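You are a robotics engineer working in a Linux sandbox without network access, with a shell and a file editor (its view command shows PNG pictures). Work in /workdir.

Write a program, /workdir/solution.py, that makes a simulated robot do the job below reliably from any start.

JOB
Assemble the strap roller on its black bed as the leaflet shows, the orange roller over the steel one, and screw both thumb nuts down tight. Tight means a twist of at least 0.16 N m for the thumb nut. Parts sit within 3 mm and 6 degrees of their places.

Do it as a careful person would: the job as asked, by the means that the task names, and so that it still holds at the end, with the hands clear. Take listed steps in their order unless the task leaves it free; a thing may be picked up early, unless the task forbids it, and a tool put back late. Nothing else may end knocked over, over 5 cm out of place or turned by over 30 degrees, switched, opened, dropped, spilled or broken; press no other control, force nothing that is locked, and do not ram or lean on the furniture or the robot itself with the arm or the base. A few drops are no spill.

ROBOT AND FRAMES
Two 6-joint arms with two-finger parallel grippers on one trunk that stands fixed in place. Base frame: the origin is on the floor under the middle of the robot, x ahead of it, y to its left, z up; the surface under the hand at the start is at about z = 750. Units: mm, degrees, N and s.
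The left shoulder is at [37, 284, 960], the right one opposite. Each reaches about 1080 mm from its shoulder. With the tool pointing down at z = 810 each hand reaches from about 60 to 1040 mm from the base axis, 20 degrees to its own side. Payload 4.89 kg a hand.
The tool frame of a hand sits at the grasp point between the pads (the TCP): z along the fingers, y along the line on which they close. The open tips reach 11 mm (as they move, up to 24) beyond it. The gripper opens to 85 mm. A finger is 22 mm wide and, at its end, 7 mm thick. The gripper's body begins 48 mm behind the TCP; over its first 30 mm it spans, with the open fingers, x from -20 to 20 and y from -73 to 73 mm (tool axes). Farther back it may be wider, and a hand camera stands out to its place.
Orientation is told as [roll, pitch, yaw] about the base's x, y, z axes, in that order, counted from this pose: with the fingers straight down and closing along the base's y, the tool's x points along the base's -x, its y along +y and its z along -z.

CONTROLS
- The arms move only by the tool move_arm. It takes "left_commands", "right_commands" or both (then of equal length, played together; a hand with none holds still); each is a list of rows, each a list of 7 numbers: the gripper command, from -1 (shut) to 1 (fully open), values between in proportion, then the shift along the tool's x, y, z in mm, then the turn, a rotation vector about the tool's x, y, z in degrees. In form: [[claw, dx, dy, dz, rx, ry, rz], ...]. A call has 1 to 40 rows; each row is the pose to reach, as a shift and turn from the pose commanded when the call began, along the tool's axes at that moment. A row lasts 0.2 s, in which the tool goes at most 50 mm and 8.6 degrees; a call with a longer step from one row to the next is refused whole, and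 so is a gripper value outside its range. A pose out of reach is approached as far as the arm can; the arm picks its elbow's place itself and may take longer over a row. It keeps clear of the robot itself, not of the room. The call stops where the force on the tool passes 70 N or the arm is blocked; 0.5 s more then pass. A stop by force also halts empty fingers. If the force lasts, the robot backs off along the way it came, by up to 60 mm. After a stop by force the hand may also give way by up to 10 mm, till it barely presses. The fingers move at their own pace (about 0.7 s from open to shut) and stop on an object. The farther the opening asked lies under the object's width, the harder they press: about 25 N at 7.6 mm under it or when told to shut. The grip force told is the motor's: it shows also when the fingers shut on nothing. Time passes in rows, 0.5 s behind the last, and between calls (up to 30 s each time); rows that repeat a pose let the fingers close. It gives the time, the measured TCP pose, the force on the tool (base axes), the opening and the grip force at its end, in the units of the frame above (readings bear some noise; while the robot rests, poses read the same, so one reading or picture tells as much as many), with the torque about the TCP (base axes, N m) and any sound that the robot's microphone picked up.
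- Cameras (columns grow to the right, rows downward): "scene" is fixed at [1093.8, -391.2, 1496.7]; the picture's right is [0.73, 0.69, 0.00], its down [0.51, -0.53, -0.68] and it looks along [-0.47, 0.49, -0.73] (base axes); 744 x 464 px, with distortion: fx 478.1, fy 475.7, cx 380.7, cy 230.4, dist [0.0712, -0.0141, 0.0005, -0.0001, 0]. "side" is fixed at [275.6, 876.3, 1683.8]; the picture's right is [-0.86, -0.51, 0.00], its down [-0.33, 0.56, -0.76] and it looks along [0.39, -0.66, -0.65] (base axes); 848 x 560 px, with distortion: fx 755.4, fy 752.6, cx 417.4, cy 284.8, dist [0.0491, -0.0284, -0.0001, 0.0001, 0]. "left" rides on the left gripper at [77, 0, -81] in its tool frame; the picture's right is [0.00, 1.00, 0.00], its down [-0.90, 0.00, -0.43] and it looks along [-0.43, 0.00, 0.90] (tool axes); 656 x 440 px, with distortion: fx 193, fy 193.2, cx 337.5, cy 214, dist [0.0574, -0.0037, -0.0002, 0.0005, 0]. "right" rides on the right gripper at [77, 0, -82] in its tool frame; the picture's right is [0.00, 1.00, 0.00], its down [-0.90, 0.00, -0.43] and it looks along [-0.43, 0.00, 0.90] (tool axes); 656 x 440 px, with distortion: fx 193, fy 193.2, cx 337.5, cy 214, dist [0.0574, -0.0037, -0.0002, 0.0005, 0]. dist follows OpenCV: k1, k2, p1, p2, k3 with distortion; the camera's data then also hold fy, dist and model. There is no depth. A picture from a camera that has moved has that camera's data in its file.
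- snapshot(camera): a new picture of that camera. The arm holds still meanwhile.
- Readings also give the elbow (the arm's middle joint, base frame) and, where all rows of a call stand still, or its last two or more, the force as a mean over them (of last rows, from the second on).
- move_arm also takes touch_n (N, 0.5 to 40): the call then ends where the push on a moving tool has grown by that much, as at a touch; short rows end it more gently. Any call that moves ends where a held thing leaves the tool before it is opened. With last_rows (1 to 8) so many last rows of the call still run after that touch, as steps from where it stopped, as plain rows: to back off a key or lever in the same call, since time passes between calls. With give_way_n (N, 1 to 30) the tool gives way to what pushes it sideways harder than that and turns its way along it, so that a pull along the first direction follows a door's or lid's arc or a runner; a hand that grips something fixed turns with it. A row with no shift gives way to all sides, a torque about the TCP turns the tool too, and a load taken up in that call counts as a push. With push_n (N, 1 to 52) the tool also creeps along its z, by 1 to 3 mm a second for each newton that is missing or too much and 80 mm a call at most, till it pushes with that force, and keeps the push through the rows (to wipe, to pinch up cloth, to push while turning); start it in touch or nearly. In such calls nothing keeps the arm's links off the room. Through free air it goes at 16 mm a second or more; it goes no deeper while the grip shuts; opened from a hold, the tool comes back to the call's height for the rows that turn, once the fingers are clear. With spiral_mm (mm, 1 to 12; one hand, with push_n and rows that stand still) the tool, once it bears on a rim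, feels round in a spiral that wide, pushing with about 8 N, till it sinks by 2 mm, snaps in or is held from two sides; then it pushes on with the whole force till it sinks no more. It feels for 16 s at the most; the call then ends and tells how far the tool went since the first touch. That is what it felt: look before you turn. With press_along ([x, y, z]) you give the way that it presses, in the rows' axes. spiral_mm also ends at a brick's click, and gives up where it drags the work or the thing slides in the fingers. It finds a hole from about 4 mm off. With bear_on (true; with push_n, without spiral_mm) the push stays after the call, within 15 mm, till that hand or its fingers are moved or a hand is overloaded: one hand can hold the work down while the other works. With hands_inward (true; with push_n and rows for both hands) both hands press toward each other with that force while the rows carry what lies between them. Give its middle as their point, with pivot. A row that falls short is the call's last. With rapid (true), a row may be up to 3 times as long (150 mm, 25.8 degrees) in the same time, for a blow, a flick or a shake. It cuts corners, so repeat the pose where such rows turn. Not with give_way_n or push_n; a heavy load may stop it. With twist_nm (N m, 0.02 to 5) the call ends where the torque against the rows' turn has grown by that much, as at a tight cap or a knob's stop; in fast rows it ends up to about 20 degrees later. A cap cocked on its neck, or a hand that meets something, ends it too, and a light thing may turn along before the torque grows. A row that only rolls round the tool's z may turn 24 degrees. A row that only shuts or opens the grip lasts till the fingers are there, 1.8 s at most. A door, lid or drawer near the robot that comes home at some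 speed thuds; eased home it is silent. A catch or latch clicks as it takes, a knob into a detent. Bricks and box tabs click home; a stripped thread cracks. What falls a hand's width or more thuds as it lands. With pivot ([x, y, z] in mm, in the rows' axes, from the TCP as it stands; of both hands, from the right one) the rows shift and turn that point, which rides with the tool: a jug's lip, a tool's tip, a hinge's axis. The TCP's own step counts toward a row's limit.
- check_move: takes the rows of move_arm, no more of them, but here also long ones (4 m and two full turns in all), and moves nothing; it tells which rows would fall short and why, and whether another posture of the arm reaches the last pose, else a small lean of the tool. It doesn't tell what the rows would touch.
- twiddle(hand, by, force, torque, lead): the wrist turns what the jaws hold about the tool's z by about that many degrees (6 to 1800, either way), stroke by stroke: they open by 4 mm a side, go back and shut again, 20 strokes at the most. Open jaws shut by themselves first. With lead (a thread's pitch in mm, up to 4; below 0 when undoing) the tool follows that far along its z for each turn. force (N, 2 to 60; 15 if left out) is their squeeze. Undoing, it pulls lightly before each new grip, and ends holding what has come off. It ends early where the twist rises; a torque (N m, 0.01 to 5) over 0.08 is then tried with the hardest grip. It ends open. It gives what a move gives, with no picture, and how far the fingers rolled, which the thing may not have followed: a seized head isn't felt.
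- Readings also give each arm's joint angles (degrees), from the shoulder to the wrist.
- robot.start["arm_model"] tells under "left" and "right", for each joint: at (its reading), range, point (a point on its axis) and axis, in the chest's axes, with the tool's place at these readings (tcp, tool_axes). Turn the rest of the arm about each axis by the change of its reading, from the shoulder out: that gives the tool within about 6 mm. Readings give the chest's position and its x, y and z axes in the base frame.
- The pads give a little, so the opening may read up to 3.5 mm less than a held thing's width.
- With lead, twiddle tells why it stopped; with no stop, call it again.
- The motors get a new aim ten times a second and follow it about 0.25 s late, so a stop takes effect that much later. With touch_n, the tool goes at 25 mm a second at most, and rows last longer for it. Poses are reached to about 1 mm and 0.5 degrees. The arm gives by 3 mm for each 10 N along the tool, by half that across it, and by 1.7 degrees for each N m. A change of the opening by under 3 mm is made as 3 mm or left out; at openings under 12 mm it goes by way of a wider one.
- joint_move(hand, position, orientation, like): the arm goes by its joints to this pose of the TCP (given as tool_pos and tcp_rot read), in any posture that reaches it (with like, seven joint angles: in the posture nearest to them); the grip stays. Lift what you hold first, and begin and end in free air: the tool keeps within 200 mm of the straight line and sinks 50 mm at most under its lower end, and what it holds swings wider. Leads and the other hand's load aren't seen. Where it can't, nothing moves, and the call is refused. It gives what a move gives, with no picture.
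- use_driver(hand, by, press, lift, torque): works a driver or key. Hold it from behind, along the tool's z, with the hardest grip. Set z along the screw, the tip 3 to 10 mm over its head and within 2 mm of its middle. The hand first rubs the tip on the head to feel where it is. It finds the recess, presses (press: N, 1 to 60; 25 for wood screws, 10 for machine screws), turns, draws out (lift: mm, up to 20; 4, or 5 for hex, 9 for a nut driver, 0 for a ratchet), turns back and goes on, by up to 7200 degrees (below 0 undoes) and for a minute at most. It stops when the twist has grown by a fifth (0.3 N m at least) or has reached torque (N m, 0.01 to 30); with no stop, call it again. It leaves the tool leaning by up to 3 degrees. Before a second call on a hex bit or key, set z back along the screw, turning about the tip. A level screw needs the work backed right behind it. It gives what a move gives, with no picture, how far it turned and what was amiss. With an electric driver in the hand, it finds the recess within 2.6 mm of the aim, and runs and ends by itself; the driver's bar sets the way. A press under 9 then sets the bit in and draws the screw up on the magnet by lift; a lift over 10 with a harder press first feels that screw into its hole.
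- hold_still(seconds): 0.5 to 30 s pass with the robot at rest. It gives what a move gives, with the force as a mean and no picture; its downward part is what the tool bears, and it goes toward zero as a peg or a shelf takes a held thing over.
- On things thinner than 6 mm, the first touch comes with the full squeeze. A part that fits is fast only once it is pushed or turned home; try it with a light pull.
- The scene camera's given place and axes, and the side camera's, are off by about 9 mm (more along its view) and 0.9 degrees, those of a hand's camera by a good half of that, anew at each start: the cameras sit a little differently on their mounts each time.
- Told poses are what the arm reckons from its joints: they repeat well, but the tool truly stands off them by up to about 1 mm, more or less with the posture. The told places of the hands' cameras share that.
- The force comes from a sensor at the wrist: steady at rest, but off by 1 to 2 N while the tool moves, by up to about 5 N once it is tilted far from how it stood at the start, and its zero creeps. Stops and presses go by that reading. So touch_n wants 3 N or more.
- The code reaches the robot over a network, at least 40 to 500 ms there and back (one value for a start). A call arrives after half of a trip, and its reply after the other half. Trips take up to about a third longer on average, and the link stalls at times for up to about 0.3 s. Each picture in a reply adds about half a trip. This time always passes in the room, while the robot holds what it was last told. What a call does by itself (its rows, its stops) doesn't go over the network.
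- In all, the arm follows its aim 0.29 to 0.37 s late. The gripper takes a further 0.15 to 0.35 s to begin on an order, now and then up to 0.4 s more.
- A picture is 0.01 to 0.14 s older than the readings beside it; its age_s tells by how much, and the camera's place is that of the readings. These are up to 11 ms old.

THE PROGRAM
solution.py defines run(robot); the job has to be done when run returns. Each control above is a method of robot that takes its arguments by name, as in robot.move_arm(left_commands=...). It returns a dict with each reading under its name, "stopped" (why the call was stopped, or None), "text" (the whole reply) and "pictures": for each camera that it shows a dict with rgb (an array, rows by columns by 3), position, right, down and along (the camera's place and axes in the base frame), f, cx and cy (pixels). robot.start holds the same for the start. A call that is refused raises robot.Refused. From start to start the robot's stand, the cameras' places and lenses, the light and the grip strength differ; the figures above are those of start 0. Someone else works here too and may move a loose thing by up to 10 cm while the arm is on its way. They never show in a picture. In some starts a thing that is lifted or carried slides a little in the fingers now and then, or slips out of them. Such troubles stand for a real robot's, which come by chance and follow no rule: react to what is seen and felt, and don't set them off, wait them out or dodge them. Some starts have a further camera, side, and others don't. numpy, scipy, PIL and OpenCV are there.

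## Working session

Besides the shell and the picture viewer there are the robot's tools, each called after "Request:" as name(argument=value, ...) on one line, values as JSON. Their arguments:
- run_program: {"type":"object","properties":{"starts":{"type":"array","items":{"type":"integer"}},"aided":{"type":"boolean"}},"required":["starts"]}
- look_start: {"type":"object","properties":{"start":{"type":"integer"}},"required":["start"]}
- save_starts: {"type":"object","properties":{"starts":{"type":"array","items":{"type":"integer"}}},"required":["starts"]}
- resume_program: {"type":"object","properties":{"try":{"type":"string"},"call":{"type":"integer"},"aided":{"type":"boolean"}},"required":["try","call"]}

Start 0 reads:
clock: 0.0
left_tool_pos: [561.0, 200.6, 1101.8]
left_tcp_rot: [0.0, 0.0, 0.0]
left_wrist_force: [0.0, 0.0, 0.0]
left_ft_torque: [0.0, 0.0, 0.0]
left_opening: 85.1
left_gripper_force: 0.1
left_joint angles: [9.5, 5.4, 0.0, 90.3, 95.8, 90.0, 9.5]
left_elbow: [97.9, 406.0, 1382.9]
right_tool_pos: [538.4, -155.6, 1074.1]
right_tcp_rot: [0.0, 0.0, 0.0]
right_wrist_force: [0.0, 0.0, 0.0]
right_ft_torque: [0.0, 0.0, 0.0]
right_opening: 85.1
right_gripper_force: 0.0
right_joint angles: [14.8, 5.9, 0.0, 93.9, 99.8, 90.0, 14.8]
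right_elbow: [101.0, -402.1, 1382.9]
chest position: [0.1, 0.1, 960.0]
chest axes: [[1.0, -0.0002, 0.0], [0.0002, 1.0, 0.0], [0.0, 0.0, 1.0]]
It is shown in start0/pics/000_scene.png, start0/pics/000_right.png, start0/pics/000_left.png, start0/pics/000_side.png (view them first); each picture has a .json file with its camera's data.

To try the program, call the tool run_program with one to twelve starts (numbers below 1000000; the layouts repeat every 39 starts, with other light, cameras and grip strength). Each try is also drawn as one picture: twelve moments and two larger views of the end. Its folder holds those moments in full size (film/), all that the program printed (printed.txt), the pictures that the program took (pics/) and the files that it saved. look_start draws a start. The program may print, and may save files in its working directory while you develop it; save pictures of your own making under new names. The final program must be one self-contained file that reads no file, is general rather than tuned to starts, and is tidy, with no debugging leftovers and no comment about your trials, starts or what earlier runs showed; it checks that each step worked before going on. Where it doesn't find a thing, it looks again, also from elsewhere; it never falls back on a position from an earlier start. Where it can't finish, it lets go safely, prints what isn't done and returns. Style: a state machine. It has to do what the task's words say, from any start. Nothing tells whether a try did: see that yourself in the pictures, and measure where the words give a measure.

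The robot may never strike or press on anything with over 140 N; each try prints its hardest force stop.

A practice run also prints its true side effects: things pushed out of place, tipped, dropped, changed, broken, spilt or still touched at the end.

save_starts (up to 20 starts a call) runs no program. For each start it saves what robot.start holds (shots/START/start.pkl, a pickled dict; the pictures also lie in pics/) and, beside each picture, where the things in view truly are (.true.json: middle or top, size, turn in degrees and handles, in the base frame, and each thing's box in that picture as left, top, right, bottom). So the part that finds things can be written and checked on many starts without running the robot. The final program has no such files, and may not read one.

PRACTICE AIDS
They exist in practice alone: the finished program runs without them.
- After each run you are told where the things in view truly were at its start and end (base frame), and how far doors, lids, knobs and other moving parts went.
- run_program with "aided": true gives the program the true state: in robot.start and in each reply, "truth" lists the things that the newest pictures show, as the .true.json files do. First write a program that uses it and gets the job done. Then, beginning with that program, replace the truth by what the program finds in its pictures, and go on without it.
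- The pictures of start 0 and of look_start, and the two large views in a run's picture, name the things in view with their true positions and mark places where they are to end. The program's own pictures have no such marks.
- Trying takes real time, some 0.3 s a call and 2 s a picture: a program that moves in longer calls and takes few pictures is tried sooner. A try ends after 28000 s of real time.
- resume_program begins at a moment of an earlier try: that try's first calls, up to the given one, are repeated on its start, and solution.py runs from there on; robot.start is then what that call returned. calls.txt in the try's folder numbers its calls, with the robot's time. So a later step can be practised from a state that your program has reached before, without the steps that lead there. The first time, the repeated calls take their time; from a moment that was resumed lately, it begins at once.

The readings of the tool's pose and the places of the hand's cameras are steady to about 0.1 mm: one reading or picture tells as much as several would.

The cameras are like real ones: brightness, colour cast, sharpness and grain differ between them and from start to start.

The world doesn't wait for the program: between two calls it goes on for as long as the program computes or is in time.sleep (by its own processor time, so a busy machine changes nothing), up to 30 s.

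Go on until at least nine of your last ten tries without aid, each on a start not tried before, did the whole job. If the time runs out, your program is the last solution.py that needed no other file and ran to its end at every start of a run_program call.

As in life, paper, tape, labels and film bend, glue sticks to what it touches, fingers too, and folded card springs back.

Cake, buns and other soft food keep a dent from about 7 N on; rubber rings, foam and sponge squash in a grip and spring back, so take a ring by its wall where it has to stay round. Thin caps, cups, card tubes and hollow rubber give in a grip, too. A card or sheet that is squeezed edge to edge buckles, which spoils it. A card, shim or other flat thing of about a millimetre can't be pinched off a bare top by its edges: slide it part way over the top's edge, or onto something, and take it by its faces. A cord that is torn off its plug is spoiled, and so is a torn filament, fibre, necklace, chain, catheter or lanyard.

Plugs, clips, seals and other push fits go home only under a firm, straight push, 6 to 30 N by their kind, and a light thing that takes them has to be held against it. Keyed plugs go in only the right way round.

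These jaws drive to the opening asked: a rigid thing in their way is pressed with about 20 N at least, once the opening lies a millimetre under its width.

```bash
cd /workdir; ls -laR . | head -50; cat start0/pics/*.json; nproc; free -g; python3 -V
```

```text
.:
total 16
drwxr-xr-x  4 agent agent 4096 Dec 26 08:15 .
drwxr-xr-x 22 root  root  4096 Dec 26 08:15 ..
drwxr-xr-x  2 agent agent 4096 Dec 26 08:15 pics
drwxr-xr-x  3 agent agent 4096 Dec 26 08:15 start0

./pics:
total 8
drwxr-xr-x 2 agent agent 4096 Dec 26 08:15 .
drwxr-xr-x 4 agent agent 4096 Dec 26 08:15 ..

./start0:
total 12
drwxr-xr-x 3 agent agent 4096 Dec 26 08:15 .
drwxr-xr-x 4 agent agent 4096 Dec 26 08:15 ..
drwxr-xr-x 2 agent agent 4096 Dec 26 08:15 pics

./start0/pics:
total 1920
drwxr-xr-x 2 agent agent   4096 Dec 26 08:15 .
drwxr-xr-x 3 agent agent   4096 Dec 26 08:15 ..
-rw-r--r-- 1 agent agent    273 Jan  1  1970 000_left.json
-rw-r--r-- 1 agent agent 413793 Jan  1  1970 000_left.png
-rw-r--r-- 1 agent agent    275 Jan  1  1970 000_right.json
-rw-r--r-- 1 agent agent 351717 Jan  1  1970 000_right.png
-rw-r--r-- 1 agent agent    274 Jan  1  1970 000_scene.json
-rw-r--r-- 1 agent agent 553815 Jan  1  1970 000_scene.png
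-rw-r--r-- 1 agent agent    276 Jan  1  1970 000_side.json
-rw-r--r-- 1 agent agent 611454 Jan  1  1970 000_side.png
{"position": [484.5, 201.8, 1184.4], "right": [0.0009, 1.0, 0.0001], "down": [0.9023, -0.0009, 0.4312], "along": [0.4312, -0.0003, -0.9023], "f": 193.0, "cx": 337.5, "cy": 214.0, "fy": 193.2, "dist": [0.0574, -0.0037, -0.0002, 0.0005, 0], "model": "radial", "age_s": 0.037}{"position": [460.9, -155.2, 1155.3], "right": [0.0014, 1.0, -0.0009], "down": [0.9023, -0.0009, 0.4311], "along": [0.4311, -0.0014, -0.9023], "f": 193.0, "cx": 337.5, "cy": 214.0, "fy": 193.2, "dist": [0.0574, -0.0037, -0.0002, 0.0005, 0], "model": "radial", "age_s": 0.027}{"position": [1093.8, -391.2, 1496.7], "right": [0.7259, 0.6878, 0.0], "down": [0.505, -0.533, -0.6789], "along": [-0.4669, 0.4928, -0.7343], "f": 478.1, "cx": 380.7, "cy": 230.4, "fy": 475.7, "dist": [0.0712, -0.0141, 0.0005, -0.0001, 0], "model": "radial", "age_s": 0.094}{"position": [275.6, 876.3, 1683.8], "right": [-0.8617, -0.5075, 0.0], "down": [-0.3279, 0.5567, -0.7633], "along": [0.3873, -0.6577, -0.6461], "f": 755.4, "cx": 417.4, "cy": 284.8, "fy": 752.6, "dist": [0.0491, -0.0284, -0.0001, 0.0001, 0], "model": "radial", "age_s": 0.096}2
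               total        used        free      shared  buff/cache   available
Mem:               3           0           3           0           0           3
Swap:              0           0           0
Python 3.13.15
```

View /workdir/start0/pics/000_scene.png

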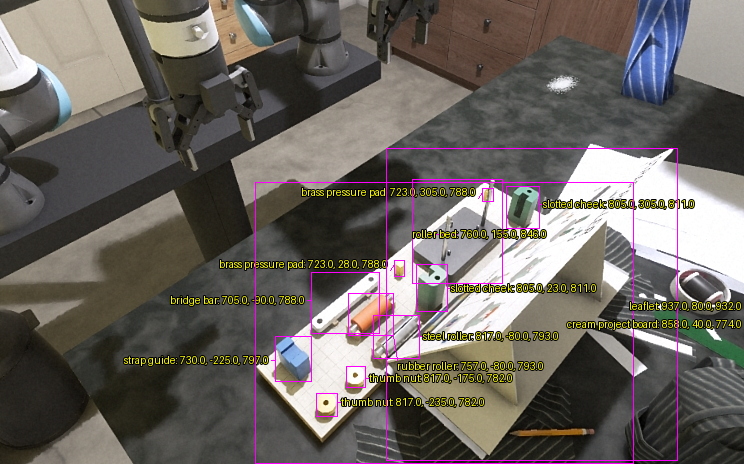

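View /workdir/start0/pics/000_side.png

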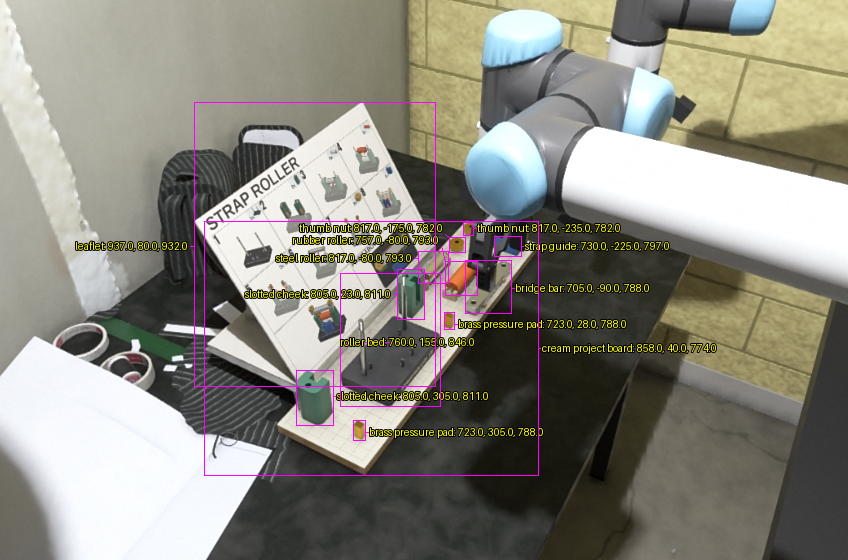

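View /workdir/start0/pics/000_right.png

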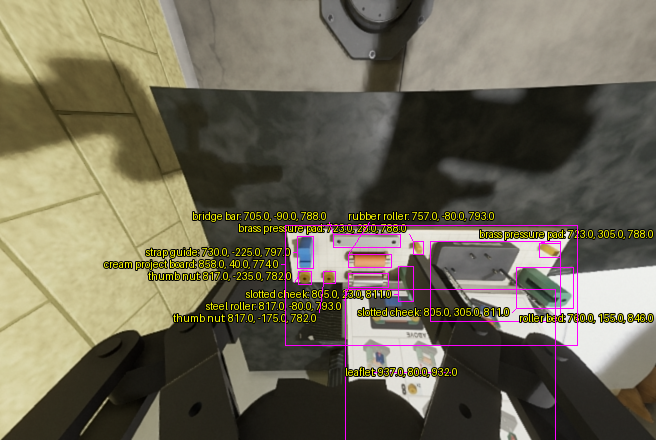

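View /workdir/start0/pics/000_left.png

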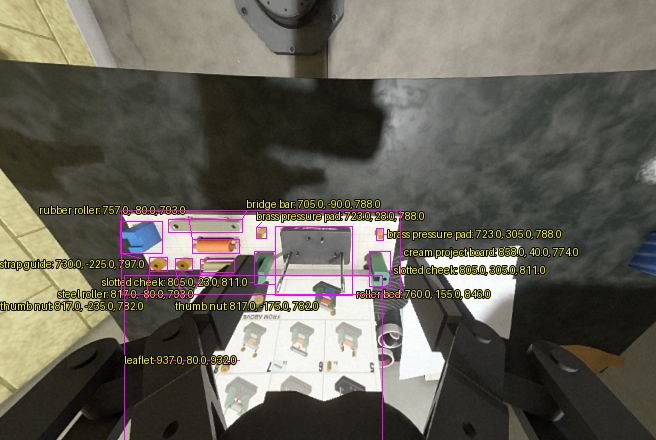

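Request:
save_starts(starts=[0,1,2,3,4,5,6,7,8,9,10,11,12,13,14,15,16,17,18,19])

```text
shots/0: start.pkl, pics/000_scene.true.json, pics/000_right.true.json, pics/000_left.true.json, pics/000_side.true.json
shots/1: start.pkl, pics/000_scene.true.json, pics/000_right.true.json, pics/000_left.true.json, pics/000_side.true.json
shots/2: start.pkl, pics/000_scene.true.json, pics/000_right.true.json, pics/000_left.true.json, pics/000_side.true.json
shots/3: start.pkl, pics/000_scene.true.json, pics/000_right.true.json, pics/000_left.true.json, pics/000_side.true.json
shots/4: start.pkl, pics/000_scene.true.json, pics/000_right.true.json, pics/000_left.true.json, pics/000_side.true.json
shots/5: start.pkl, pics/000_scene.true.json, pics/000_right.true.json, pics/000_left.true.json, pics/000_side.true.json
shots/6: start.pkl, pics/000_scene.true.json, pics/000_right.true.json, pics/000_left.true.json, pics/000_side.true.json
shots/7: start.pkl, pics/000_scene.true.json, pics/000_right.true.json, pics/000_left.true.json, pics/000_side.true.json
shots/8: start.pkl, pics/000_scene.true.json, pics/000_right.true.json, pics/000_left.true.json, pics/000_side.true.json
shots/9: start.pkl, pics/000_scene.true.json, pics/000_right.true.json, pics/000_left.true.json, pics/000_side.true.json
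shots/10: start.pkl, pics/000_scene.true.json, pics/000_right.true.json, pics/000_left.true.json, pics/000_side.true.json
shots/11: start.pkl, pics/000_scene.true.json, pics/000_right.true.json, pics/000_left.true.json, pics/000_side.true.json
shots/12: start.pkl, pics/000_scene.true.json, pics/000_right.true.json, pics/000_left.true.json, pics/000_side.true.json
shots/13: start.pkl, pics/000_scene.true.json, pics/000_right.true.json, pics/000_left.true.json, pics/000_side.true.json
shots/14: start.pkl, pics/000_scene.true.json, pics/000_right.true.json, pics/000_left.true.json, pics/000_side.true.json
shots/15: start.pkl, pics/000_scene.true.json, pics/000_right.true.json, pics/000_left.true.json, pics/000_side.true.json
shots/16: start.pkl, pics/000_scene.true.json, pics/000_right.true.json, pics/000_left.true.json, pics/000_side.true.json
shots/17: start.pkl, pics/000_scene.true.json, pics/000_right.true.json, pics/000_left.true.json, pics/000_side.true.json
shots/18: start.pkl, pics/000_scene.true.json, pics/000_right.true.json, pics/000_left.true.json, pics/000_side.true.json
shots/19: start.pkl, pics/000_scene.true.json, pics/000_right.true.json, pics/000_left.true.json, pics/000_side.true.json
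```

```bash
cd /workdir; ls -R shots/0; cat shots/0/pics/000_scene.true.json; python3 -c "
import pickle
s=pickle.load(open('shots/0/start.pkl','rb'))
for k,v in s.items():
    if k=='pictures':
        for c,p in v.items(): print(c,{a:(b if a!='rgb' else b.shape) for a,b in p.items()})
    else: print(k,repr(v))
"; pip list 2>/dev/null
```

```text
shots/0:
pics
start.pkl

shots/0/pics:
000_left.json
000_left.png
000_left.true.json
000_right.json
000_right.png
000_right.true.json
000_scene.json
000_scene.png
000_scene.true.json
000_side.json
000_side.png
000_side.true.json
{"time_s": 0.0, "things": [{"name": "slotted cheek", "centre": [805.0, 305.0, 811.0], "size": [34.0, 42.0, 74.0], "yaw": 90.0, "tilt": 0, "foot_top_z": [774.0, 848.0], "box": [506, 186, 539, 228]}, {"name": "brass pressure pad", "centre": [723.0, 305.0, 788.0], "size": [11.0, 14.0, 28.0], "yaw": -90.0, "tilt": 0, "foot_top_z": [774.0, 802.0], "box": [482, 188, 493, 201]}, {"name": "slotted cheek", "centre": [805.0, 23.0, 811.0], "size": [34.0, 42.0, 74.0], "yaw": 0.0, "tilt": 0, "foot_top_z": [774.0, 848.0], "box": [416, 264, 447, 311]}, {"name": "brass pressure pad", "centre": [723.0, 28.0, 788.0], "size": [11.0, 14.0, 28.0], "yaw": -90.0, "tilt": 0, "foot_top_z": [774.0, 802.0], "box": [394, 260, 404, 276]}, {"name": "steel roller", "centre": [817.0, -80.0, 793.0], "size": [30.0, 30.0, 97.0], "yaw": -166.0, "tilt": 90, "foot_top_z": [778.0, 808.0], "box": [373, 315, 419, 358]}, {"name": "rubber roller", "centre": [757.0, -80.0, 793.0], "size": [30.0, 30.0, 97.0], "yaw": -166.0, "tilt": 90, "foot_top_z": [778.0, 808.0], "box": [348, 293, 393, 335]}, {"name": "bridge bar", "centre": [705.0, -90.0, 788.0], "size": [148.0, 24.0, 12.0], "yaw": -90.0, "tilt": 0, "foot_top_z": [782.0, 794.0], "box": [311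, 272, 379, 333]}, {"name": "strap guide", "centre": [730.0, -225.0, 797.0], "size": [52.0, 26.0, 47.0], "yaw": 0.0, "tilt": 0, "foot_top_z": [774.0, 821.0], "box": [275, 336, 311, 381]}, {"name": "thumb nut", "centre": [817.0, -175.0, 782.0], "size": [30.0, 30.0, 17.0], "yaw": -90.0, "tilt": 0, "foot_top_z": [774.0, 791.0], "box": [346, 366, 365, 387]}, {"name": "thumb nut", "centre": [817.0, -235.0, 782.0], "size": [30.0, 30.0, 17.0], "yaw": -90.0, "tilt": 0, "foot_top_z": [774.0, 791.0], "box": [316, 393, 337, 416]}, {"name": "roller bed", "centre": [760.0, 155.0, 846.0], "size": [164.0, 96.0, 144.0], "yaw": -90.0, "tilt": 0, "foot_top_z": [774.0, 918.0], "box": [412, 179, 502, 283]}, {"name": "cream project board", "centre": [858.0, 40.0, 774.0], "size": [620.0, 345.0, 49.0], "yaw": -90.0, "tilt": 0, "foot_top_z": [750.0, 799.0], "box": [255, 182, 633, 463]}, {"name": "leaflet", "centre": [937.0, 80.0, 932.0], "size": [420.0, 193.0, 265.0], "yaw": -90.0, "tilt": 0, "foot_top_z": [799.0, 1064.0], "box": [386, 148, 677, 460]}]}stopped None
text 'clock: 0.0\nleft_tool_pos: [561.0, 200.6, 1101.8]\nleft_tcp_rot: [0.0, 0.0, 0.0]\nleft_wrist_force: [0.0, 0.0, 0.0]\nleft_ft_torque: [0.0, 0.0, 0.0]\nleft_opening: 85.1\nleft_gripper_force: 0.1\nleft_joint angles: [9.5, 5.4, 0.0, 90.3, 95.8, 90.0, 9.5]\nleft_elbow: [97.9, 406.0, 1382.9]\nright_tool_pos: [538.4, -155.6, 1074.1]\nright_tcp_rot: [0.0, 0.0, 0.0]\nright_wrist_force: [0.0, 0.0, 0.0]\nright_ft_torque: [0.0, 0.0, 0.0]\nright_opening: 85.1\nright_gripper_force: 0.0\nright_joint angles: [14.8, 5.9, 0.0, 93.9, 99.8, 90.0, 14.8]\nright_elbow: [101.0, -402.1, 1382.9]\nchest position: [0.1, 0.1, 960.0]\nchest axes: [[1.0, -0.0002, 0.0], [0.0002, 1.0, 0.0], [0.0, 0.0, 1.0]]'
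clock 0.0
left_tool_pos [561.0, 200.6, 1101.8]
left_tcp_rot [0.0, 0.0, 0.0]
left_wrist_force [0.0, 0.0, 0.0]
left_ft_torque [0.0, 0.0, 0.0]
left_opening 85.1
left_gripper_force 0.1
left_joint angles [9.5, 5.4, 0.0, 90.3, 95.8, 90.0, 9.5]
left_elbow [97.9, 406.0, 1382.9]
right_tool_pos [538.4, -155.6, 1074.1]
right_tcp_rot [0.0, 0.0, 0.0]
right_wrist_force [0.0, 0.0, 0.0]
right_ft_torque [0.0, 0.0, 0.0]
right_opening 85.1
right_gripper_force 0.0
right_joint angles [14.8, 5.9, 0.0, 93.9, 99.8, 90.0, 14.8]
right_elbow [101.0, -402.1, 1382.9]
chest position [0.1, 0.1, 960.0]
chest axes [[1.0, -0.0002, 0.0], [0.0002, 1.0, 0.0], [0.0, 0.0, 1.0]]
scene {'position': array([1093.8, -391.2, 1496.7]), 'right': array([0.7259, 0.6878, 0.    ]), 'down': array([ 0.505 , -0.533 , -0.6789]), 'along': array([-0.4669,  0.4928, -0.7343]), 'f': 478.1, 'cx': 380.7, 'cy': 230.4, 'fy': 475.7, 'dist': array([ 0.0712, -0.0141,  0.0005, -0.0001,  0.    ]), 'model': 'radial', 'age_s': 0.094, 'rgb': (464, 744, 3)}
right {'position': array([ 460.9, -155.2, 1155.3]), 'right': array([ 1.4e-03,  1.0e+00, -9.0e-04]), 'down': array([ 9.023e-01, -9.000e-04,  4.311e-01]), 'along': array([ 0.4311, -0.0014, -0.9023]), 'f': 193.0, 'cx': 337.5, 'cy': 214.0, 'fy': 193.2, 'dist': array([ 0.0574, -0.0037, -0.0002,  0.0005,  0.    ]), 'model': 'radial', 'age_s': 0.027, 'rgb': (440, 656, 3)}
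left {'position': array([ 484.5,  201.8, 1184.4]), 'right': array([9.e-04, 1.e+00, 1.e-04]), 'down': array([ 9.023e-01, -9.000e-04,  4.312e-01]), 'along': array([ 4.312e-01, -3.000e-04, -9.023e-01]), 'f': 193.0, 'cx': 337.5, 'cy': 214.0, 'fy': 193.2, 'dist': array([ 0.0574, -0.0037, -0.0002,  0.0005,  0.    ]), 'model': 'radial', 'age_s': 0.037, 'rgb': (440, 656, 3)}
side {'position': array([ 275.6,  876.3, 1683.8]), 'right': array([-0.8617, -0.5075,  0.    ]), 'down': array([-0.3279,  0.5567, -0.7633]), 'along': array([ 0.3873, -0.6577, -0.6461]), 'f': 755.4, 'cx': 417.4, 'cy': 284.8, 'fy': 752.6, 'dist': array([ 0.0491, -0.0284, -0.0001,  0.0001,  0.    ]), 'model': 'radial', 'age_s': 0.096, 'rgb': (560, 848, 3)}
arm_model {'left': {'at': [9.47, 5.4, 0.0, 90.34, 95.76, 90.02, 9.47], 'range': [[-170.0, 170.0], [-95.0, 112.0], [0.0, 0.0], [2.0, 164.0], [-66.0, 273.0], [-170.0, 170.0], [-175.0, 175.0]], 'point': [[60.0, 420.0, 0.0], [37.3, 283.9, 0.0], [37.3, 283.9, 0.0], [98.3, 406.5, 423.1], [483.1, 342.3, 383.9], [462.2, 217.1, 383.9], [560.8, 200.6, 283.9]], 'axis': [[0.0, 0.0, -1.0], [0.1646, 0.9864, 0.0], [0.0, 0.0, 0.0], [0.1646, 0.9864, 0.0], [-0.1646, -0.9864, 0.0], [0.9864, -0.1646, 0.0004], [-0.0004, -0.0002, 1.0]], 'slides': [False, False, False, False, False, False, False], 'tcp': [560.9, 200.7, 141.9], 'tool_axes': [[-1.0, 0.0001, -0.0004], [0.0001, 1.0, 0.0002], [0.0004, 0.0002, -1.0]]}, 'right': {'at': [14.77, 5.93, 0.0, 93.85, 99.78, 90.05, 14.81], 'range': [[-170.0, 170.0], [-95.0, 112.0], [0.0, 0.0], [2.0, 164.0], [-66.0, 273.0], [-170.0, 170.0], [-175.0, 175.0]], 'point': [[60.0, -420.0, 0.0], [24.8, -286.6, 0.0], [24.8, -286.6, 0.0], [100.7, -402.0, 422.7], [474.2, -303.6, 356.1], [441.8, -180.8, 356.1], [538.5, -155.3, 256.1]], 'axis': [[0.0, 0.0, 1.0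], [-0.2549, 0.967, 0.0], [0.0, 0.0, 0.0], [-0.2549, 0.967, 0.0], [0.2549, -0.967, 0.0], [-0.967, -0.2549, 0.0], [0.0002, -0.0008, -1.0]], 'slides': [False, False, False, False, False, False, False], 'tcp': [538.6, -155.5, 114.1], 'tool_axes': [[-1.0, 0.0006, -0.0002], [0.0006, 1.0, -0.0008], [0.0002, -0.0008, -1.0]]}}
```

Request:
save_starts(starts=[20,21,22,23,24,25,26,27,28,29,30,31,32,33,34,35,36,37,38])

```text
shots/20: start.pkl, pics/000_scene.true.json, pics/000_right.true.json, pics/000_left.true.json, pics/000_side.true.json
shots/21: start.pkl, pics/000_scene.true.json, pics/000_right.true.json, pics/000_left.true.json, pics/000_side.true.json
shots/22: start.pkl, pics/000_scene.true.json, pics/000_right.true.json, pics/000_left.true.json, pics/000_side.true.json
shots/23: start.pkl, pics/000_scene.true.json, pics/000_right.true.json, pics/000_left.true.json, pics/000_side.true.json
shots/24: start.pkl, pics/000_scene.true.json, pics/000_right.true.json, pics/000_left.true.json, pics/000_side.true.json
shots/25: start.pkl, pics/000_scene.true.json, pics/000_right.true.json, pics/000_left.true.json, pics/000_side.true.json
shots/26: start.pkl, pics/000_scene.true.json, pics/000_right.true.json, pics/000_left.true.json, pics/000_side.true.json
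shots/27: start.pkl, pics/000_scene.true.json, pics/000_right.true.json, pics/000_left.true.json, pics/000_side.true.json
shots/28: start.pkl, pics/000_scene.true.json, pics/000_right.true.json, pics/000_left.true.json, pics/000_side.true.json
shots/29: start.pkl, pics/000_scene.true.json, pics/000_right.true.json, pics/000_left.true.json, pics/000_side.true.json
shots/30: start.pkl, pics/000_scene.true.json, pics/000_right.true.json, pics/000_left.true.json, pics/000_side.true.json
shots/31: start.pkl, pics/000_scene.true.json, pics/000_right.true.json, pics/000_left.true.json, pics/000_side.true.json
shots/32: start.pkl, pics/000_scene.true.json, pics/000_right.true.json, pics/000_left.true.json, pics/000_side.true.json
shots/33: start.pkl, pics/000_scene.true.json, pics/000_right.true.json, pics/000_left.true.json, pics/000_side.true.json
shots/34: start.pkl, pics/000_scene.true.json, pics/000_right.true.json, pics/000_left.true.json, pics/000_side.true.json
shots/35: start.pkl, pics/000_scene.true.json, pics/000_right.true.json, pics/000_left.true.json, pics/000_side.true.json
shots/36: start.pkl, pics/000_scene.true.json, pics/000_right.true.json, pics/000_left.true.json, pics/000_side.true.json
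shots/37: start.pkl, pics/000_scene.true.json, pics/000_right.true.json, pics/000_left.true.json, pics/000_side.true.json
shots/38: start.pkl, pics/000_scene.true.json, pics/000_right.true.json, pics/000_left.true.json, pics/000_side.true.json
```

```bash
cd /workdir; python3 -c "
import json,glob,pickle
for s in range(39):
    d={}
    for f in sorted(glob.glob(f'shots/{s}/pics/*.true.json')):
        t=json.load(open(f))['things']
        for x in t: d[(x['name'],tuple(x['centre']))]=x
    st=pickle.load(open(f'shots/{s}/start.pkl','rb'))
    print('==',s,list(st['pictures']),st['left_tool_pos'],st['right_tool_pos'],st['chest position'], st['pictures']['left']['rgb'].shape, st['pictures']['left']['f'])
    if s<8:
      for k,x in d.items(): print('   ',x['name'],x['centre'],x['size'],x['yaw'],x['tilt'])
    else:
      for k,x in d.items():
        if x['name'] in('roller bed','cream project board','leaflet'): print('   ',x['name'],x['centre'],x['size'],x['yaw'],x['tilt'])
"; python3 -c "
import numpy,scipy,cv2,PIL; print(numpy.__version__,scipy.__version__,cv2.__version__,PIL.__version__)
import matplotlib"; which gcc g++ cc
```

```text
== 0 ['scene', 'right', 'left', 'side'] [561.0, 200.6, 1101.8] [538.4, -155.6, 1074.1] [0.1, 0.1, 960.0] (440, 656, 3) 193.0
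    slotted cheek [805.0, 305.0, 811.0] [34.0, 42.0, 74.0] 90.0 0
    brass pressure pad [723.0, 305.0, 788.0] [11.0, 14.0, 28.0] -90.0 0
    slotted cheek [805.0, 23.0, 811.0] [34.0, 42.0, 74.0] 0.0 0
    brass pressure pad [723.0, 28.0, 788.0] [11.0, 14.0, 28.0] -90.0 0
    steel roller [817.0, -80.0, 793.0] [30.0, 30.0, 97.0] -166.0 90
    rubber roller [757.0, -80.0, 793.0] [30.0, 30.0, 97.0] -166.0 90
    bridge bar [705.0, -90.0, 788.0] [148.0, 24.0, 12.0] -90.0 0
    strap guide [730.0, -225.0, 797.0] [52.0, 26.0, 47.0] 0.0 0
    thumb nut [817.0, -175.0, 782.0] [30.0, 30.0, 17.0] -90.0 0
    thumb nut [817.0, -235.0, 782.0] [30.0, 30.0, 17.0] -90.0 0
    roller bed [760.0, 155.0, 846.0] [164.0, 96.0, 144.0] -90.0 0
    cream project board [858.0, 40.0, 774.0] [620.0, 345.0, 49.0] -90.0 0
    leaflet [937.0, 80.0, 932.0] [420.0, 193.0, 265.0] -90.0 0
== 1 ['scene', 'right', 'left', 'side'] [586.5, 206.2, 1044.1] [647.1, -301.2, 1035.1] [-0.0, -0.3, 960.0] (440, 656, 3) 193.0
    slotted cheek [905.0, 255.0, 811.0] [34.0, 42.0, 74.0] 90.0 0
    brass pressure pad [823.0, 255.0, 788.0] [11.0, 14.0, 28.0] -90.0 0
    slotted cheek [905.0, -27.0, 811.0] [34.0, 42.0, 74.0] 0.0 0
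    brass pressure pad [823.0, -22.0, 788.0] [11.0, 14.0, 28.0] -90.0 0
    steel roller [917.0, -130.0, 793.0] [30.0, 30.0, 97.0] -166.0 90
    rubber roller [857.0, -130.0, 793.0] [30.0, 30.0, 97.0] -166.0 90
    bridge bar [805.0, -140.0, 788.0] [148.0, 24.0, 12.0] -90.0 0
    strap guide [830.0, -275.0, 797.0] [52.0, 26.0, 47.0] 0.0 0
    thumb nut [917.0, -225.0, 782.0] [30.0, 30.0, 17.0] -90.0 0
    thumb nut [917.0, -285.0, 782.0] [30.0, 30.0, 17.0] -90.0 0
    roller bed [860.0, 105.0, 846.0] [164.0, 96.0, 144.0] -90.0 0
== 2 ['scene', 'right', 'left', 'side'] [547.6, 121.0, 1049.3] [666.1, -305.5, 1085.0] [-0.2, 0.1, 959.9] (440, 656, 3) 193.0
    slotted cheek [805.0, 205.0, 811.0] [34.0, 42.0, 74.0] 90.0 0
    brass pressure pad [723.0, 205.0, 788.0] [11.0, 14.0, 28.0] -90.0 0
    slotted cheek [805.0, -77.0, 811.0] [34.0, 42.0, 74.0] 0.0 0
    brass pressure pad [723.0, -72.0, 788.0] [11.0, 14.0, 28.0] -90.0 0
    steel roller [817.0, -180.0, 793.0] [30.0, 30.0, 97.0] -166.0 90
    rubber roller [757.0, -180.0, 793.0] [30.0, 30.0, 97.0] -166.0 90
    bridge bar [705.0, -190.0, 788.0] [148.0, 24.0, 12.0] -90.0 0
    strap guide [730.0, -325.0, 797.0] [52.0, 26.0, 47.0] 0.0 0
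    thumb nut [817.0, -275.0, 782.0] [30.0, 30.0, 17.0] -90.0 0
    thumb nut [817.0, -335.0, 782.0] [30.0, 30.0, 17.0] -90.0 0
    roller bed [760.0, 55.0, 846.0] [164.0, 96.0, 144.0] -90.0 0
    cream project board [857.0, -60.0, 774.0] [620.0, 345.0, 49.0] -90.0 0
2.3.5 1.16.1 4.12.0 12.3.0Traceback (most recent call last):
  File "<string>", line 11, in <module>
    for k,x in d.items(): print('   ',x['name'],x['centre'],x['size'],x['yaw'],x['tilt'])
                                                            ~^^^^^^^^
KeyError: 'size'
Traceback (most recent call last):
  File "<string>", line 3, in <module>
    import matplotlib
ModuleNotFoundError: No module named 'matplotlib'
which: no gcc in (/usr/local/sbin:/usr/local/bin:/usr/sbin:/usr/bin:/sbin:/bin)
which: no g++ in (/usr/local/sbin:/usr/local/bin:/usr/sbin:/usr/bin:/sbin:/bin)
which: no cc in (/usr/local/sbin:/usr/local/bin:/usr/sbin:/usr/bin:/sbin:/bin)
```

```bash
cd /workdir; python3 -c "
import json,glob,pickle
for s in range(39):
    d={}
    for f in sorted(glob.glob(f'shots/{s}/pics/*.true.json')):
        t=json.load(open(f))['things']
        for x in t: d[(x['name'],tuple(x.get('centre',x.get('top',[]))))]=x
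    st=pickle.load(open(f'shots/{s}/start.pkl','rb'))
    print('==',s,list(st['pictures']),st['left_tool_pos'],st['right_tool_pos'],st['left_tcp_rot'],st['right_tcp_rot'],st['chest position'], st['pictures']['left']['rgb'].shape, st['pictures']['left']['f'])
    b=[x for x in d.values() if x['name']=='roller bed'][0]
    print('    bed',b['centre'],b['yaw'],[ (x['name'][:9],int(x['centre'][0]-b['centre'][0]),int(x['centre'][1]-b['centre'][1]),x.get('yaw')) for x in d.values() if 'size' in x and x['name']!='roller bed'])
    for x in d.values():
        if 'size' not in x: print('    ',x)
"
```

```text
== 0 ['scene', 'right', 'left', 'side'] [561.0, 200.6, 1101.8] [538.4, -155.6, 1074.1] [0.0, 0.0, 0.0] [0.0, 0.0, 0.0] [0.1, 0.1, 960.0] (440, 656, 3) 193.0
    bed [760.0, 155.0, 846.0] -90.0 [('slotted c', 45, 150, 90.0), ('brass pre', -37, 150, -90.0), ('slotted c', 45, -132, 0.0), ('brass pre', -37, -127, -90.0), ('steel rol', 57, -235, -166.0), ('rubber ro', -3, -235, -166.0), ('bridge ba', -55, -245, -90.0), ('strap gui', -30, -380, 0.0), ('thumb nut', 57, -330, -90.0), ('thumb nut', 57, -390, -90.0), ('cream pro', 98, -115, -90.0), ('leaflet', 177, -75, -90.0)]
== 1 ['scene', 'right', 'left', 'side'] [586.5, 206.2, 1044.1] [647.1, -301.2, 1035.1] [0.0, 0.0, -0.1] [0.0, 0.0, 0.0] [-0.0, -0.3, 960.0] (440, 656, 3) 193.0
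    bed [860.0, 105.0, 846.0] -90.0 [('slotted c', 45, 150, 90.0), ('brass pre', -37, 150, -90.0), ('slotted c', 45, -132, 0.0), ('brass pre', -37, -127, -90.0), ('steel rol', 57, -235, -166.0), ('rubber ro', -3, -235, -166.0), ('bridge ba', -55, -245, -90.0), ('strap gui', -30, -380, 0.0), ('thumb nut', 57, -330, -90.0), ('thumb nut', 57, -390, -90.0)]
== 2 ['scene', 'right', 'left', 'side'] [547.6, 121.0, 1049.3] [666.1, -305.5, 1085.0] [0.0, 0.0, 0.0] [0.0, -0.1, 0.0] [-0.2, 0.1, 959.9] (440, 656, 3) 193.0
    bed [760.0, 55.0, 846.0] -90.0 [('slotted c', 45, 150, 90.0), ('brass pre', -37, 150, -90.0), ('slotted c', 45, -132, 0.0), ('brass pre', -37, -127, -90.0), ('steel rol', 57, -235, -166.0), ('rubber ro', -3, -235, -166.0), ('bridge ba', -55, -245, -90.0), ('strap gui', -30, -380, 0.0), ('thumb nut', 57, -330, -90.0), ('thumb nut', 57, -390, -90.0), ('cream pro', 97, -115, -90.0), ('leaflet', 177, -75, -90.0)]
     {'name': 'slanted cloth offcut', 'centre': [939.0, -323.0, 751.0], 'corners': [[1007.0, -355.0, 750.0], [932.0, -256.0, 753.0], [855.0, -320.0, 750.0], [977.0, -371.0, 751.0]], 'top_z': 755.0, 'own_corners': [[932.0, -256.0, 753.0], [906.0, -361.0, 753.0], [1006.0, -364.0, 752.0], [972.0, -282.0, 750.0]], 'lies_open': 1.0, 'box': [443, 174, 480, 210]}
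== 3 ['scene', 'right', 'left', 'side'] [636.2, 236.2, 1108.1] [510.7, -230.6, 1117.3] [0.0, 0.0, 0.0] [0.1, -0.1, 0.0] [-0.0, -0.1, 960.0] (440, 656, 3) 193.0
    bed [810.0, 155.0, 846.0] -90.0 [('slotted c', 45, 150, 90.0), ('brass pre', -37, 150, -90.0), ('slotted c', 45, -132, 0.0), ('brass pre', -37, -127, -90.0), ('steel rol', 57, -235, -166.0), ('rubber ro', -3, -235, -166.0), ('bridge ba', -55, -245, -90.0), ('strap gui', -30, -380, 0.0), ('thumb nut', 57, -330, -90.0), ('thumb nut', 57, -390, -90.0), ('cream pro', 98, -115, -90.0), ('leaflet', 177, -75, -90.0)]
== 4 ['scene', 'right', 'left', 'side'] [558.4, 217.3, 1099.4] [578.1, -268.8, 1123.8] [0.0, 0.0, 0.0] [-0.1, -0.1, -0.1] [0.2, 0.1, 959.9] (440, 656, 3) 193.0
    bed [810.0, 105.0, 846.0] -90.0 [('slotted c', 45, 150, 90.0), ('brass pre', -37, 150, -90.0), ('slotted c', 45, -132, 0.0), ('brass pre', -37, -127, -90.0), ('steel rol', 57, -235, -166.0), ('rubber ro', -3, -235, -166.0), ('bridge ba', -55, -245, -90.0), ('strap gui', -30, -380, 0.0), ('thumb nut', 57, -330, -90.0), ('thumb nut', 57, -390, -90.0)]
== 5 ['scene', 'right', 'left', 'side'] [546.6, 124.0, 1084.1] [510.8, -317.0, 1092.4] [0.0, 0.0, 0.0] [0.1, 0.1, 0.3] [0.0, 0.1, 960.1] (440, 656, 3) 193.0
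    bed [860.0, 5.0, 846.0] -90.0 [('slotted c', 45, 150, 90.0), ('brass pre', -37, 150, -90.0), ('slotted c', 45, -132, 0.0), ('brass pre', -37, -127, -90.0), ('steel rol', 57, -235, -166.0), ('rubber ro', -3, -235, -166.0), ('bridge ba', -55, -245, -90.0), ('strap gui', -30, -380, 0.0), ('thumb nut', 57, -330, -90.0), ('thumb nut', 57, -390, -90.0)]
== 6 ['scene', 'right', 'left', 'side'] [569.1, 189.3, 1114.8] [500.8, -251.8, 1077.9] [-0.2, 0.0, -0.1] [0.0, 0.0, -0.1] [-0.0, 0.0, 959.9] (440, 656, 3) 193.0
    bed [810.0, 55.0, 846.0] -90.0 [('slotted c', 45, 150, 90.0), ('brass pre', -37, 150, -90.0), ('slotted c', 45, -132, 0.0), ('brass pre', -37, -127, -90.0), ('steel rol', 57, -235, -166.0), ('rubber ro', -3, -235, -166.0), ('bridge ba', -55, -245, -90.0), ('strap gui', -30, -380, 0.0), ('thumb nut', 57, -330, -90.0), ('thumb nut', 57, -390, -90.0)]
== 7 ['scene', 'right', 'left', 'side'] [632.6, 199.2, 1062.1] [519.3, -211.0, 1118.3] [0.0, -0.1, -0.1] [0.1, -0.1, 0.0] [0.1, 0.0, 960.0] (440, 656, 3) 193.0
    bed [760.0, 105.0, 846.0] -90.0 [('slotted c', 45, 150, 90.0), ('brass pre', -37, 150, -90.0), ('slotted c', 45, -132, 0.0), ('brass pre', -37, -127, -90.0), ('steel rol', 57, -235, -166.0), ('rubber ro', -3, -235, -166.0), ('bridge ba', -55, -245, -90.0), ('strap gui', -30, -380, 0.0), ('thumb nut', 57, -330, -90.0), ('thumb nut', 57, -390, -90.0), ('leaflet', 177, -75, -90.0), ('cream pro', 97, -115, -90.0)]
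     {'name': 'narrow cloth offcut', 'centre': [865.0, 321.0, 751.0], 'corners': [[934.0, 355.0, 762.0], [795.0, 375.0, 751.0], [825.0, 293.0, 750.0], [932.0, 301.0, 750.0]], 'top_z': 762.0, 'own_corners': [[795.0, 375.0, 751.0], [849.0, 272.0, 752.0], [932.0, 301.0, 750.0], [934.0, 355.0, 762.0]], 'lies_open': 1.0, 'box': [38, 465, 144, 547]}
     {'name': 'curl of ravelled yarn', 'centre': [903.0, 346.0, 755.0], 'corners': [[921.0, 344.0, 760.0], [907.0, 358.0, 754.0], [891.0, 350.0, 751.0], [895.0, 336.0, 754.0]], 'top_z': 760.0, 'own_corners': [[904.0, 359.0, 753.0], [890.0, 346.0, 751.0], [899.0, 336.0, 755.0], [921.0, 344.0, 760.0]], 'lies_open': 1.0, 'box': [37, 471, 67, 495]}
     {'name': 'frayed cloth sliver', 'centre': [910.0, 368.0, 756.0], 'corners': [[919.0, 351.0, 762.0], [898.0, 384.0, 751.0], [897.0, 381.0, 751.0], [916.0, 349.0, 761.0]], 'top_z': 762.0, 'own_corners': [[897.0, 381.0, 751.0], [916.0, 349.0, 761.0], [918.0, 355.0, 761.0], [906.0, 379.0, 754.0]], 'lies_open': 1.0, 'box': [16, 473, 41, 508]}
== 8 ['scene', 'right', 'left', 'side'] [568.4, 210.9, 1051.0] [669.1, -312.1, 1020.0] [0.0, 0.0, 0.0] [0.0, 0.0, -0.1] [-0.1, 0.1, 960.1] (440, 656, 3) 193.0
    bed [760.0, 155.0, 846.0] -90.0 [('slotted c', 45, 150, 90.0), ('brass pre', -37, 150, -90.0), ('slotted c', 45, -132, 0.0), ('brass pre', -37, -127, -90.0), ('steel rol', 57, -235, -166.0), ('rubber ro', -3, -235, -166.0), ('bridge ba', -55, -245, -90.0), ('strap gui', -30, -380, 0.0), ('thumb nut', 57, -330, -90.0), ('thumb nut', 57, -390, -90.0), ('cream pro', 98, -115, -90.0), ('leaflet', 177, -75, -90.0)]
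     {'name': 'slanted cloth offcut', 'centre': [939.0, -223.0, 751.0], 'corners': [[1007.0, -255.0, 750.0], [932.0, -156.0, 753.0], [855.0, -220.0, 750.0], [977.0, -271.0, 751.0]], 'top_z': 755.0, 'own_corners': [[932.0, -156.0, 753.0], [906.0, -261.0, 753.0], [1006.0, -264.0, 752.0], [972.0, -182.0, 750.0]], 'lies_open': 1.0, 'box': [60, 351, 112, 381]}
== 9 ['scene', 'right', 'left', 'side'] [665.9, 221.3, 1044.0] [376.4, -625.8, 1028.7] [0.0, 0.1, -0.1] [-0.2, 0.1, 0.2] [-0.1, -0.0, 960.0] (440, 656, 3) 193.0
    bed [860.0, 105.0, 846.0] -90.0 [('slotted c', 45, 150, 90.0), ('brass pre', -37, 150, -90.0), ('slotted c', 45, -132, 0.0), ('brass pre', -37, -127, -90.0), ('steel rol', 57, -235, -166.0), ('rubber ro', -3, -235, -166.0), ('bridge ba', -55, -245, -90.0), ('strap gui', -30, -380, 0.0), ('thumb nut', 57, -330, -90.0), ('thumb nut', 57, -390, -90.0), ('cream pro', 97, -115, -90.0), ('leaflet', 177, -75, -90.0)]
     {'name': 'narrow cloth offcut', 'centre': [965.0, 321.0, 751.0], 'corners': [[1034.0, 355.0, 762.0], [895.0, 375.0, 751.0], [925.0, 293.0, 750.0], [1032.0, 301.0, 750.0]], 'top_z': 762.0, 'own_corners': [[895.0, 375.0, 751.0], [949.0, 272.0, 752.0], [1032.0, 301.0, 750.0], [1034.0, 355.0, 762.0]], 'lies_open': 1.0, 'box': [690, 269, 709, 295]}
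== 10 ['scene', 'right', 'left', 'side'] [645.9, 247.5, 1058.3] [589.4, -308.5, 1027.9] [0.0, 0.0, 0.0] [0.0, 0.0, -0.1] [0.0, 0.1, 960.0] (440, 656, 3) 193.0
    bed [760.0, 55.0, 846.0] -90.0 [('slotted c', 45, 150, 90.0), ('brass pre', -37, 150, -90.0), ('slotted c', 45, -132, 0.0), ('brass pre', -37, -127, -90.0), ('steel rol', 57, -235, -166.0), ('rubber ro', -3, -235, -166.0), ('bridge ba', -55, -245, -90.0), ('strap gui', -30, -380, 0.0), ('thumb nut', 57, -330, -90.0), ('thumb nut', 57, -390, -90.0), ('cream pro', 97, -115, -90.0), ('leaflet', 177, -75, -90.0)]
     {'name': 'narrow cloth offcut', 'centre': [865.0, 271.0, 751.0], 'corners': [[934.0, 305.0, 762.0], [795.0, 325.0, 751.0], [825.0, 243.0, 750.0], [932.0, 251.0, 750.0]], 'top_z': 762.0, 'own_corners': [[795.0, 325.0, 751.0], [849.0, 222.0, 752.0], [932.0, 251.0, 750.0], [934.0, 305.0, 762.0]], 'lies_open': 1.0, 'box': [185, 109, 259, 187]}
     {'name': 'curl of ravelled yarn', 'centre': [903.0, 296.0, 755.0], 'corners': [[921.0, 294.0, 760.0], [907.0, 308.0, 754.0], [891.0, 300.0, 751.0], [895.0, 286.0, 754.0]], 'top_z': 760.0, 'own_corners': [[904.0, 309.0, 753.0], [890.0, 296.0, 751.0], [899.0, 286.0, 755.0], [921.0, 294.0, 760.0]], 'lies_open': 1.0, 'box': [211, 106, 226, 128]}
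     {'name': 'frayed cloth sliver', 'centre': [910.0, 318.0, 756.0], 'corners': [[919.0, 301.0, 762.0], [898.0, 334.0, 751.0], [897.0, 331.0, 751.0], [916.0, 299.0, 761.0]], 'top_z': 762.0, 'own_corners': [[897.0, 331.0, 751.0], [916.0, 299.0, 761.0], [918.0, 305.0, 761.0], [906.0, 329.0, 754.0]], 'lies_open': 1.0, 'box': [193, 106, 218, 120]}
== 11 ['scene', 'right', 'left', 'side'] [649.5, 299.9, 1090.4] [592.5, -246.4, 1048.8] [0.0, 0.0, 0.0] [0.0, 0.0, -0.1] [-0.1, 0.1, 959.9] (440, 656, 3) 193.0
    bed [810.0, 155.0, 846.0] -90.0 [('slotted c', 45, 150, 90.0), ('brass pre', -37, 150, -90.0), ('slotted c', 45, -132, 0.0), ('brass pre', -37, -127, -90.0), ('steel rol', 57, -235, -166.0), ('rubber ro', -3, -235, -166.0), ('bridge ba', -55, -245, -90.0), ('strap gui', -30, -380, 0.0), ('thumb nut', 57, -330, -90.0), ('thumb nut', 57, -390, -90.0), ('leaflet', 177, -75, -90.0), ('cream pro', 98, -115, -90.0)]
     {'name': 'narrow cloth offcut', 'centre': [915.0, 371.0, 751.0], 'corners': [[984.0, 405.0, 762.0], [845.0, 425.0, 751.0], [875.0, 343.0, 750.0], [982.0, 351.0, 750.0]], 'top_z': 762.0, 'own_corners': [[845.0, 425.0, 751.0], [899.0, 322.0, 752.0], [982.0, 351.0, 750.0], [984.0, 405.0, 762.0]], 'lies_open': 1.0, 'box': [403, 239, 454, 258]}
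== 12 ['scene', 'right', 'left', 'side'] [566.4, 202.3, 1043.2] [522.9, -202.5, 1116.4] [0.0, 0.0, 0.0] [0.1, 0.0, 0.0] [0.1, -0.1, 960.0] (440, 656, 3) 193.0
    bed [810.0, 105.0, 846.0] -90.0 [('slotted c', 45, 150, 90.0), ('brass pre', -37, 150, -90.0), ('slotted c', 45, -132, 0.0), ('brass pre', -37, -127, -90.0), ('steel rol', 57, -235, -166.0), ('rubber ro', -3, -235, -166.0), ('bridge ba', -55, -245, -90.0), ('strap gui', -30, -380, 0.0), ('thumb nut', 57, -330, -90.0), ('thumb nut', 57, -390, -90.0), ('cream pro', 97, -115, -90.0)]
== 13 ['scene', 'right', 'left', 'side'] [534.4, 168.8, 1051.4] [491.3, -269.1, 1096.0] [0.1, 0.0, -0.1] [0.0, 0.0, 0.0] [0.2, 0.1, 960.1] (440, 656, 3) 193.0Traceback (most recent call last):
  File "<string>", line 10, in <module>
    b=[x for x in d.values() if x['name']=='roller bed'][0]
      ~~~~~~~~~~~~~~~~~~~~~~~~~~~~~~~~~~~~~~~~~~~~~~~~~~^^^
IndexError: list index out of range
```

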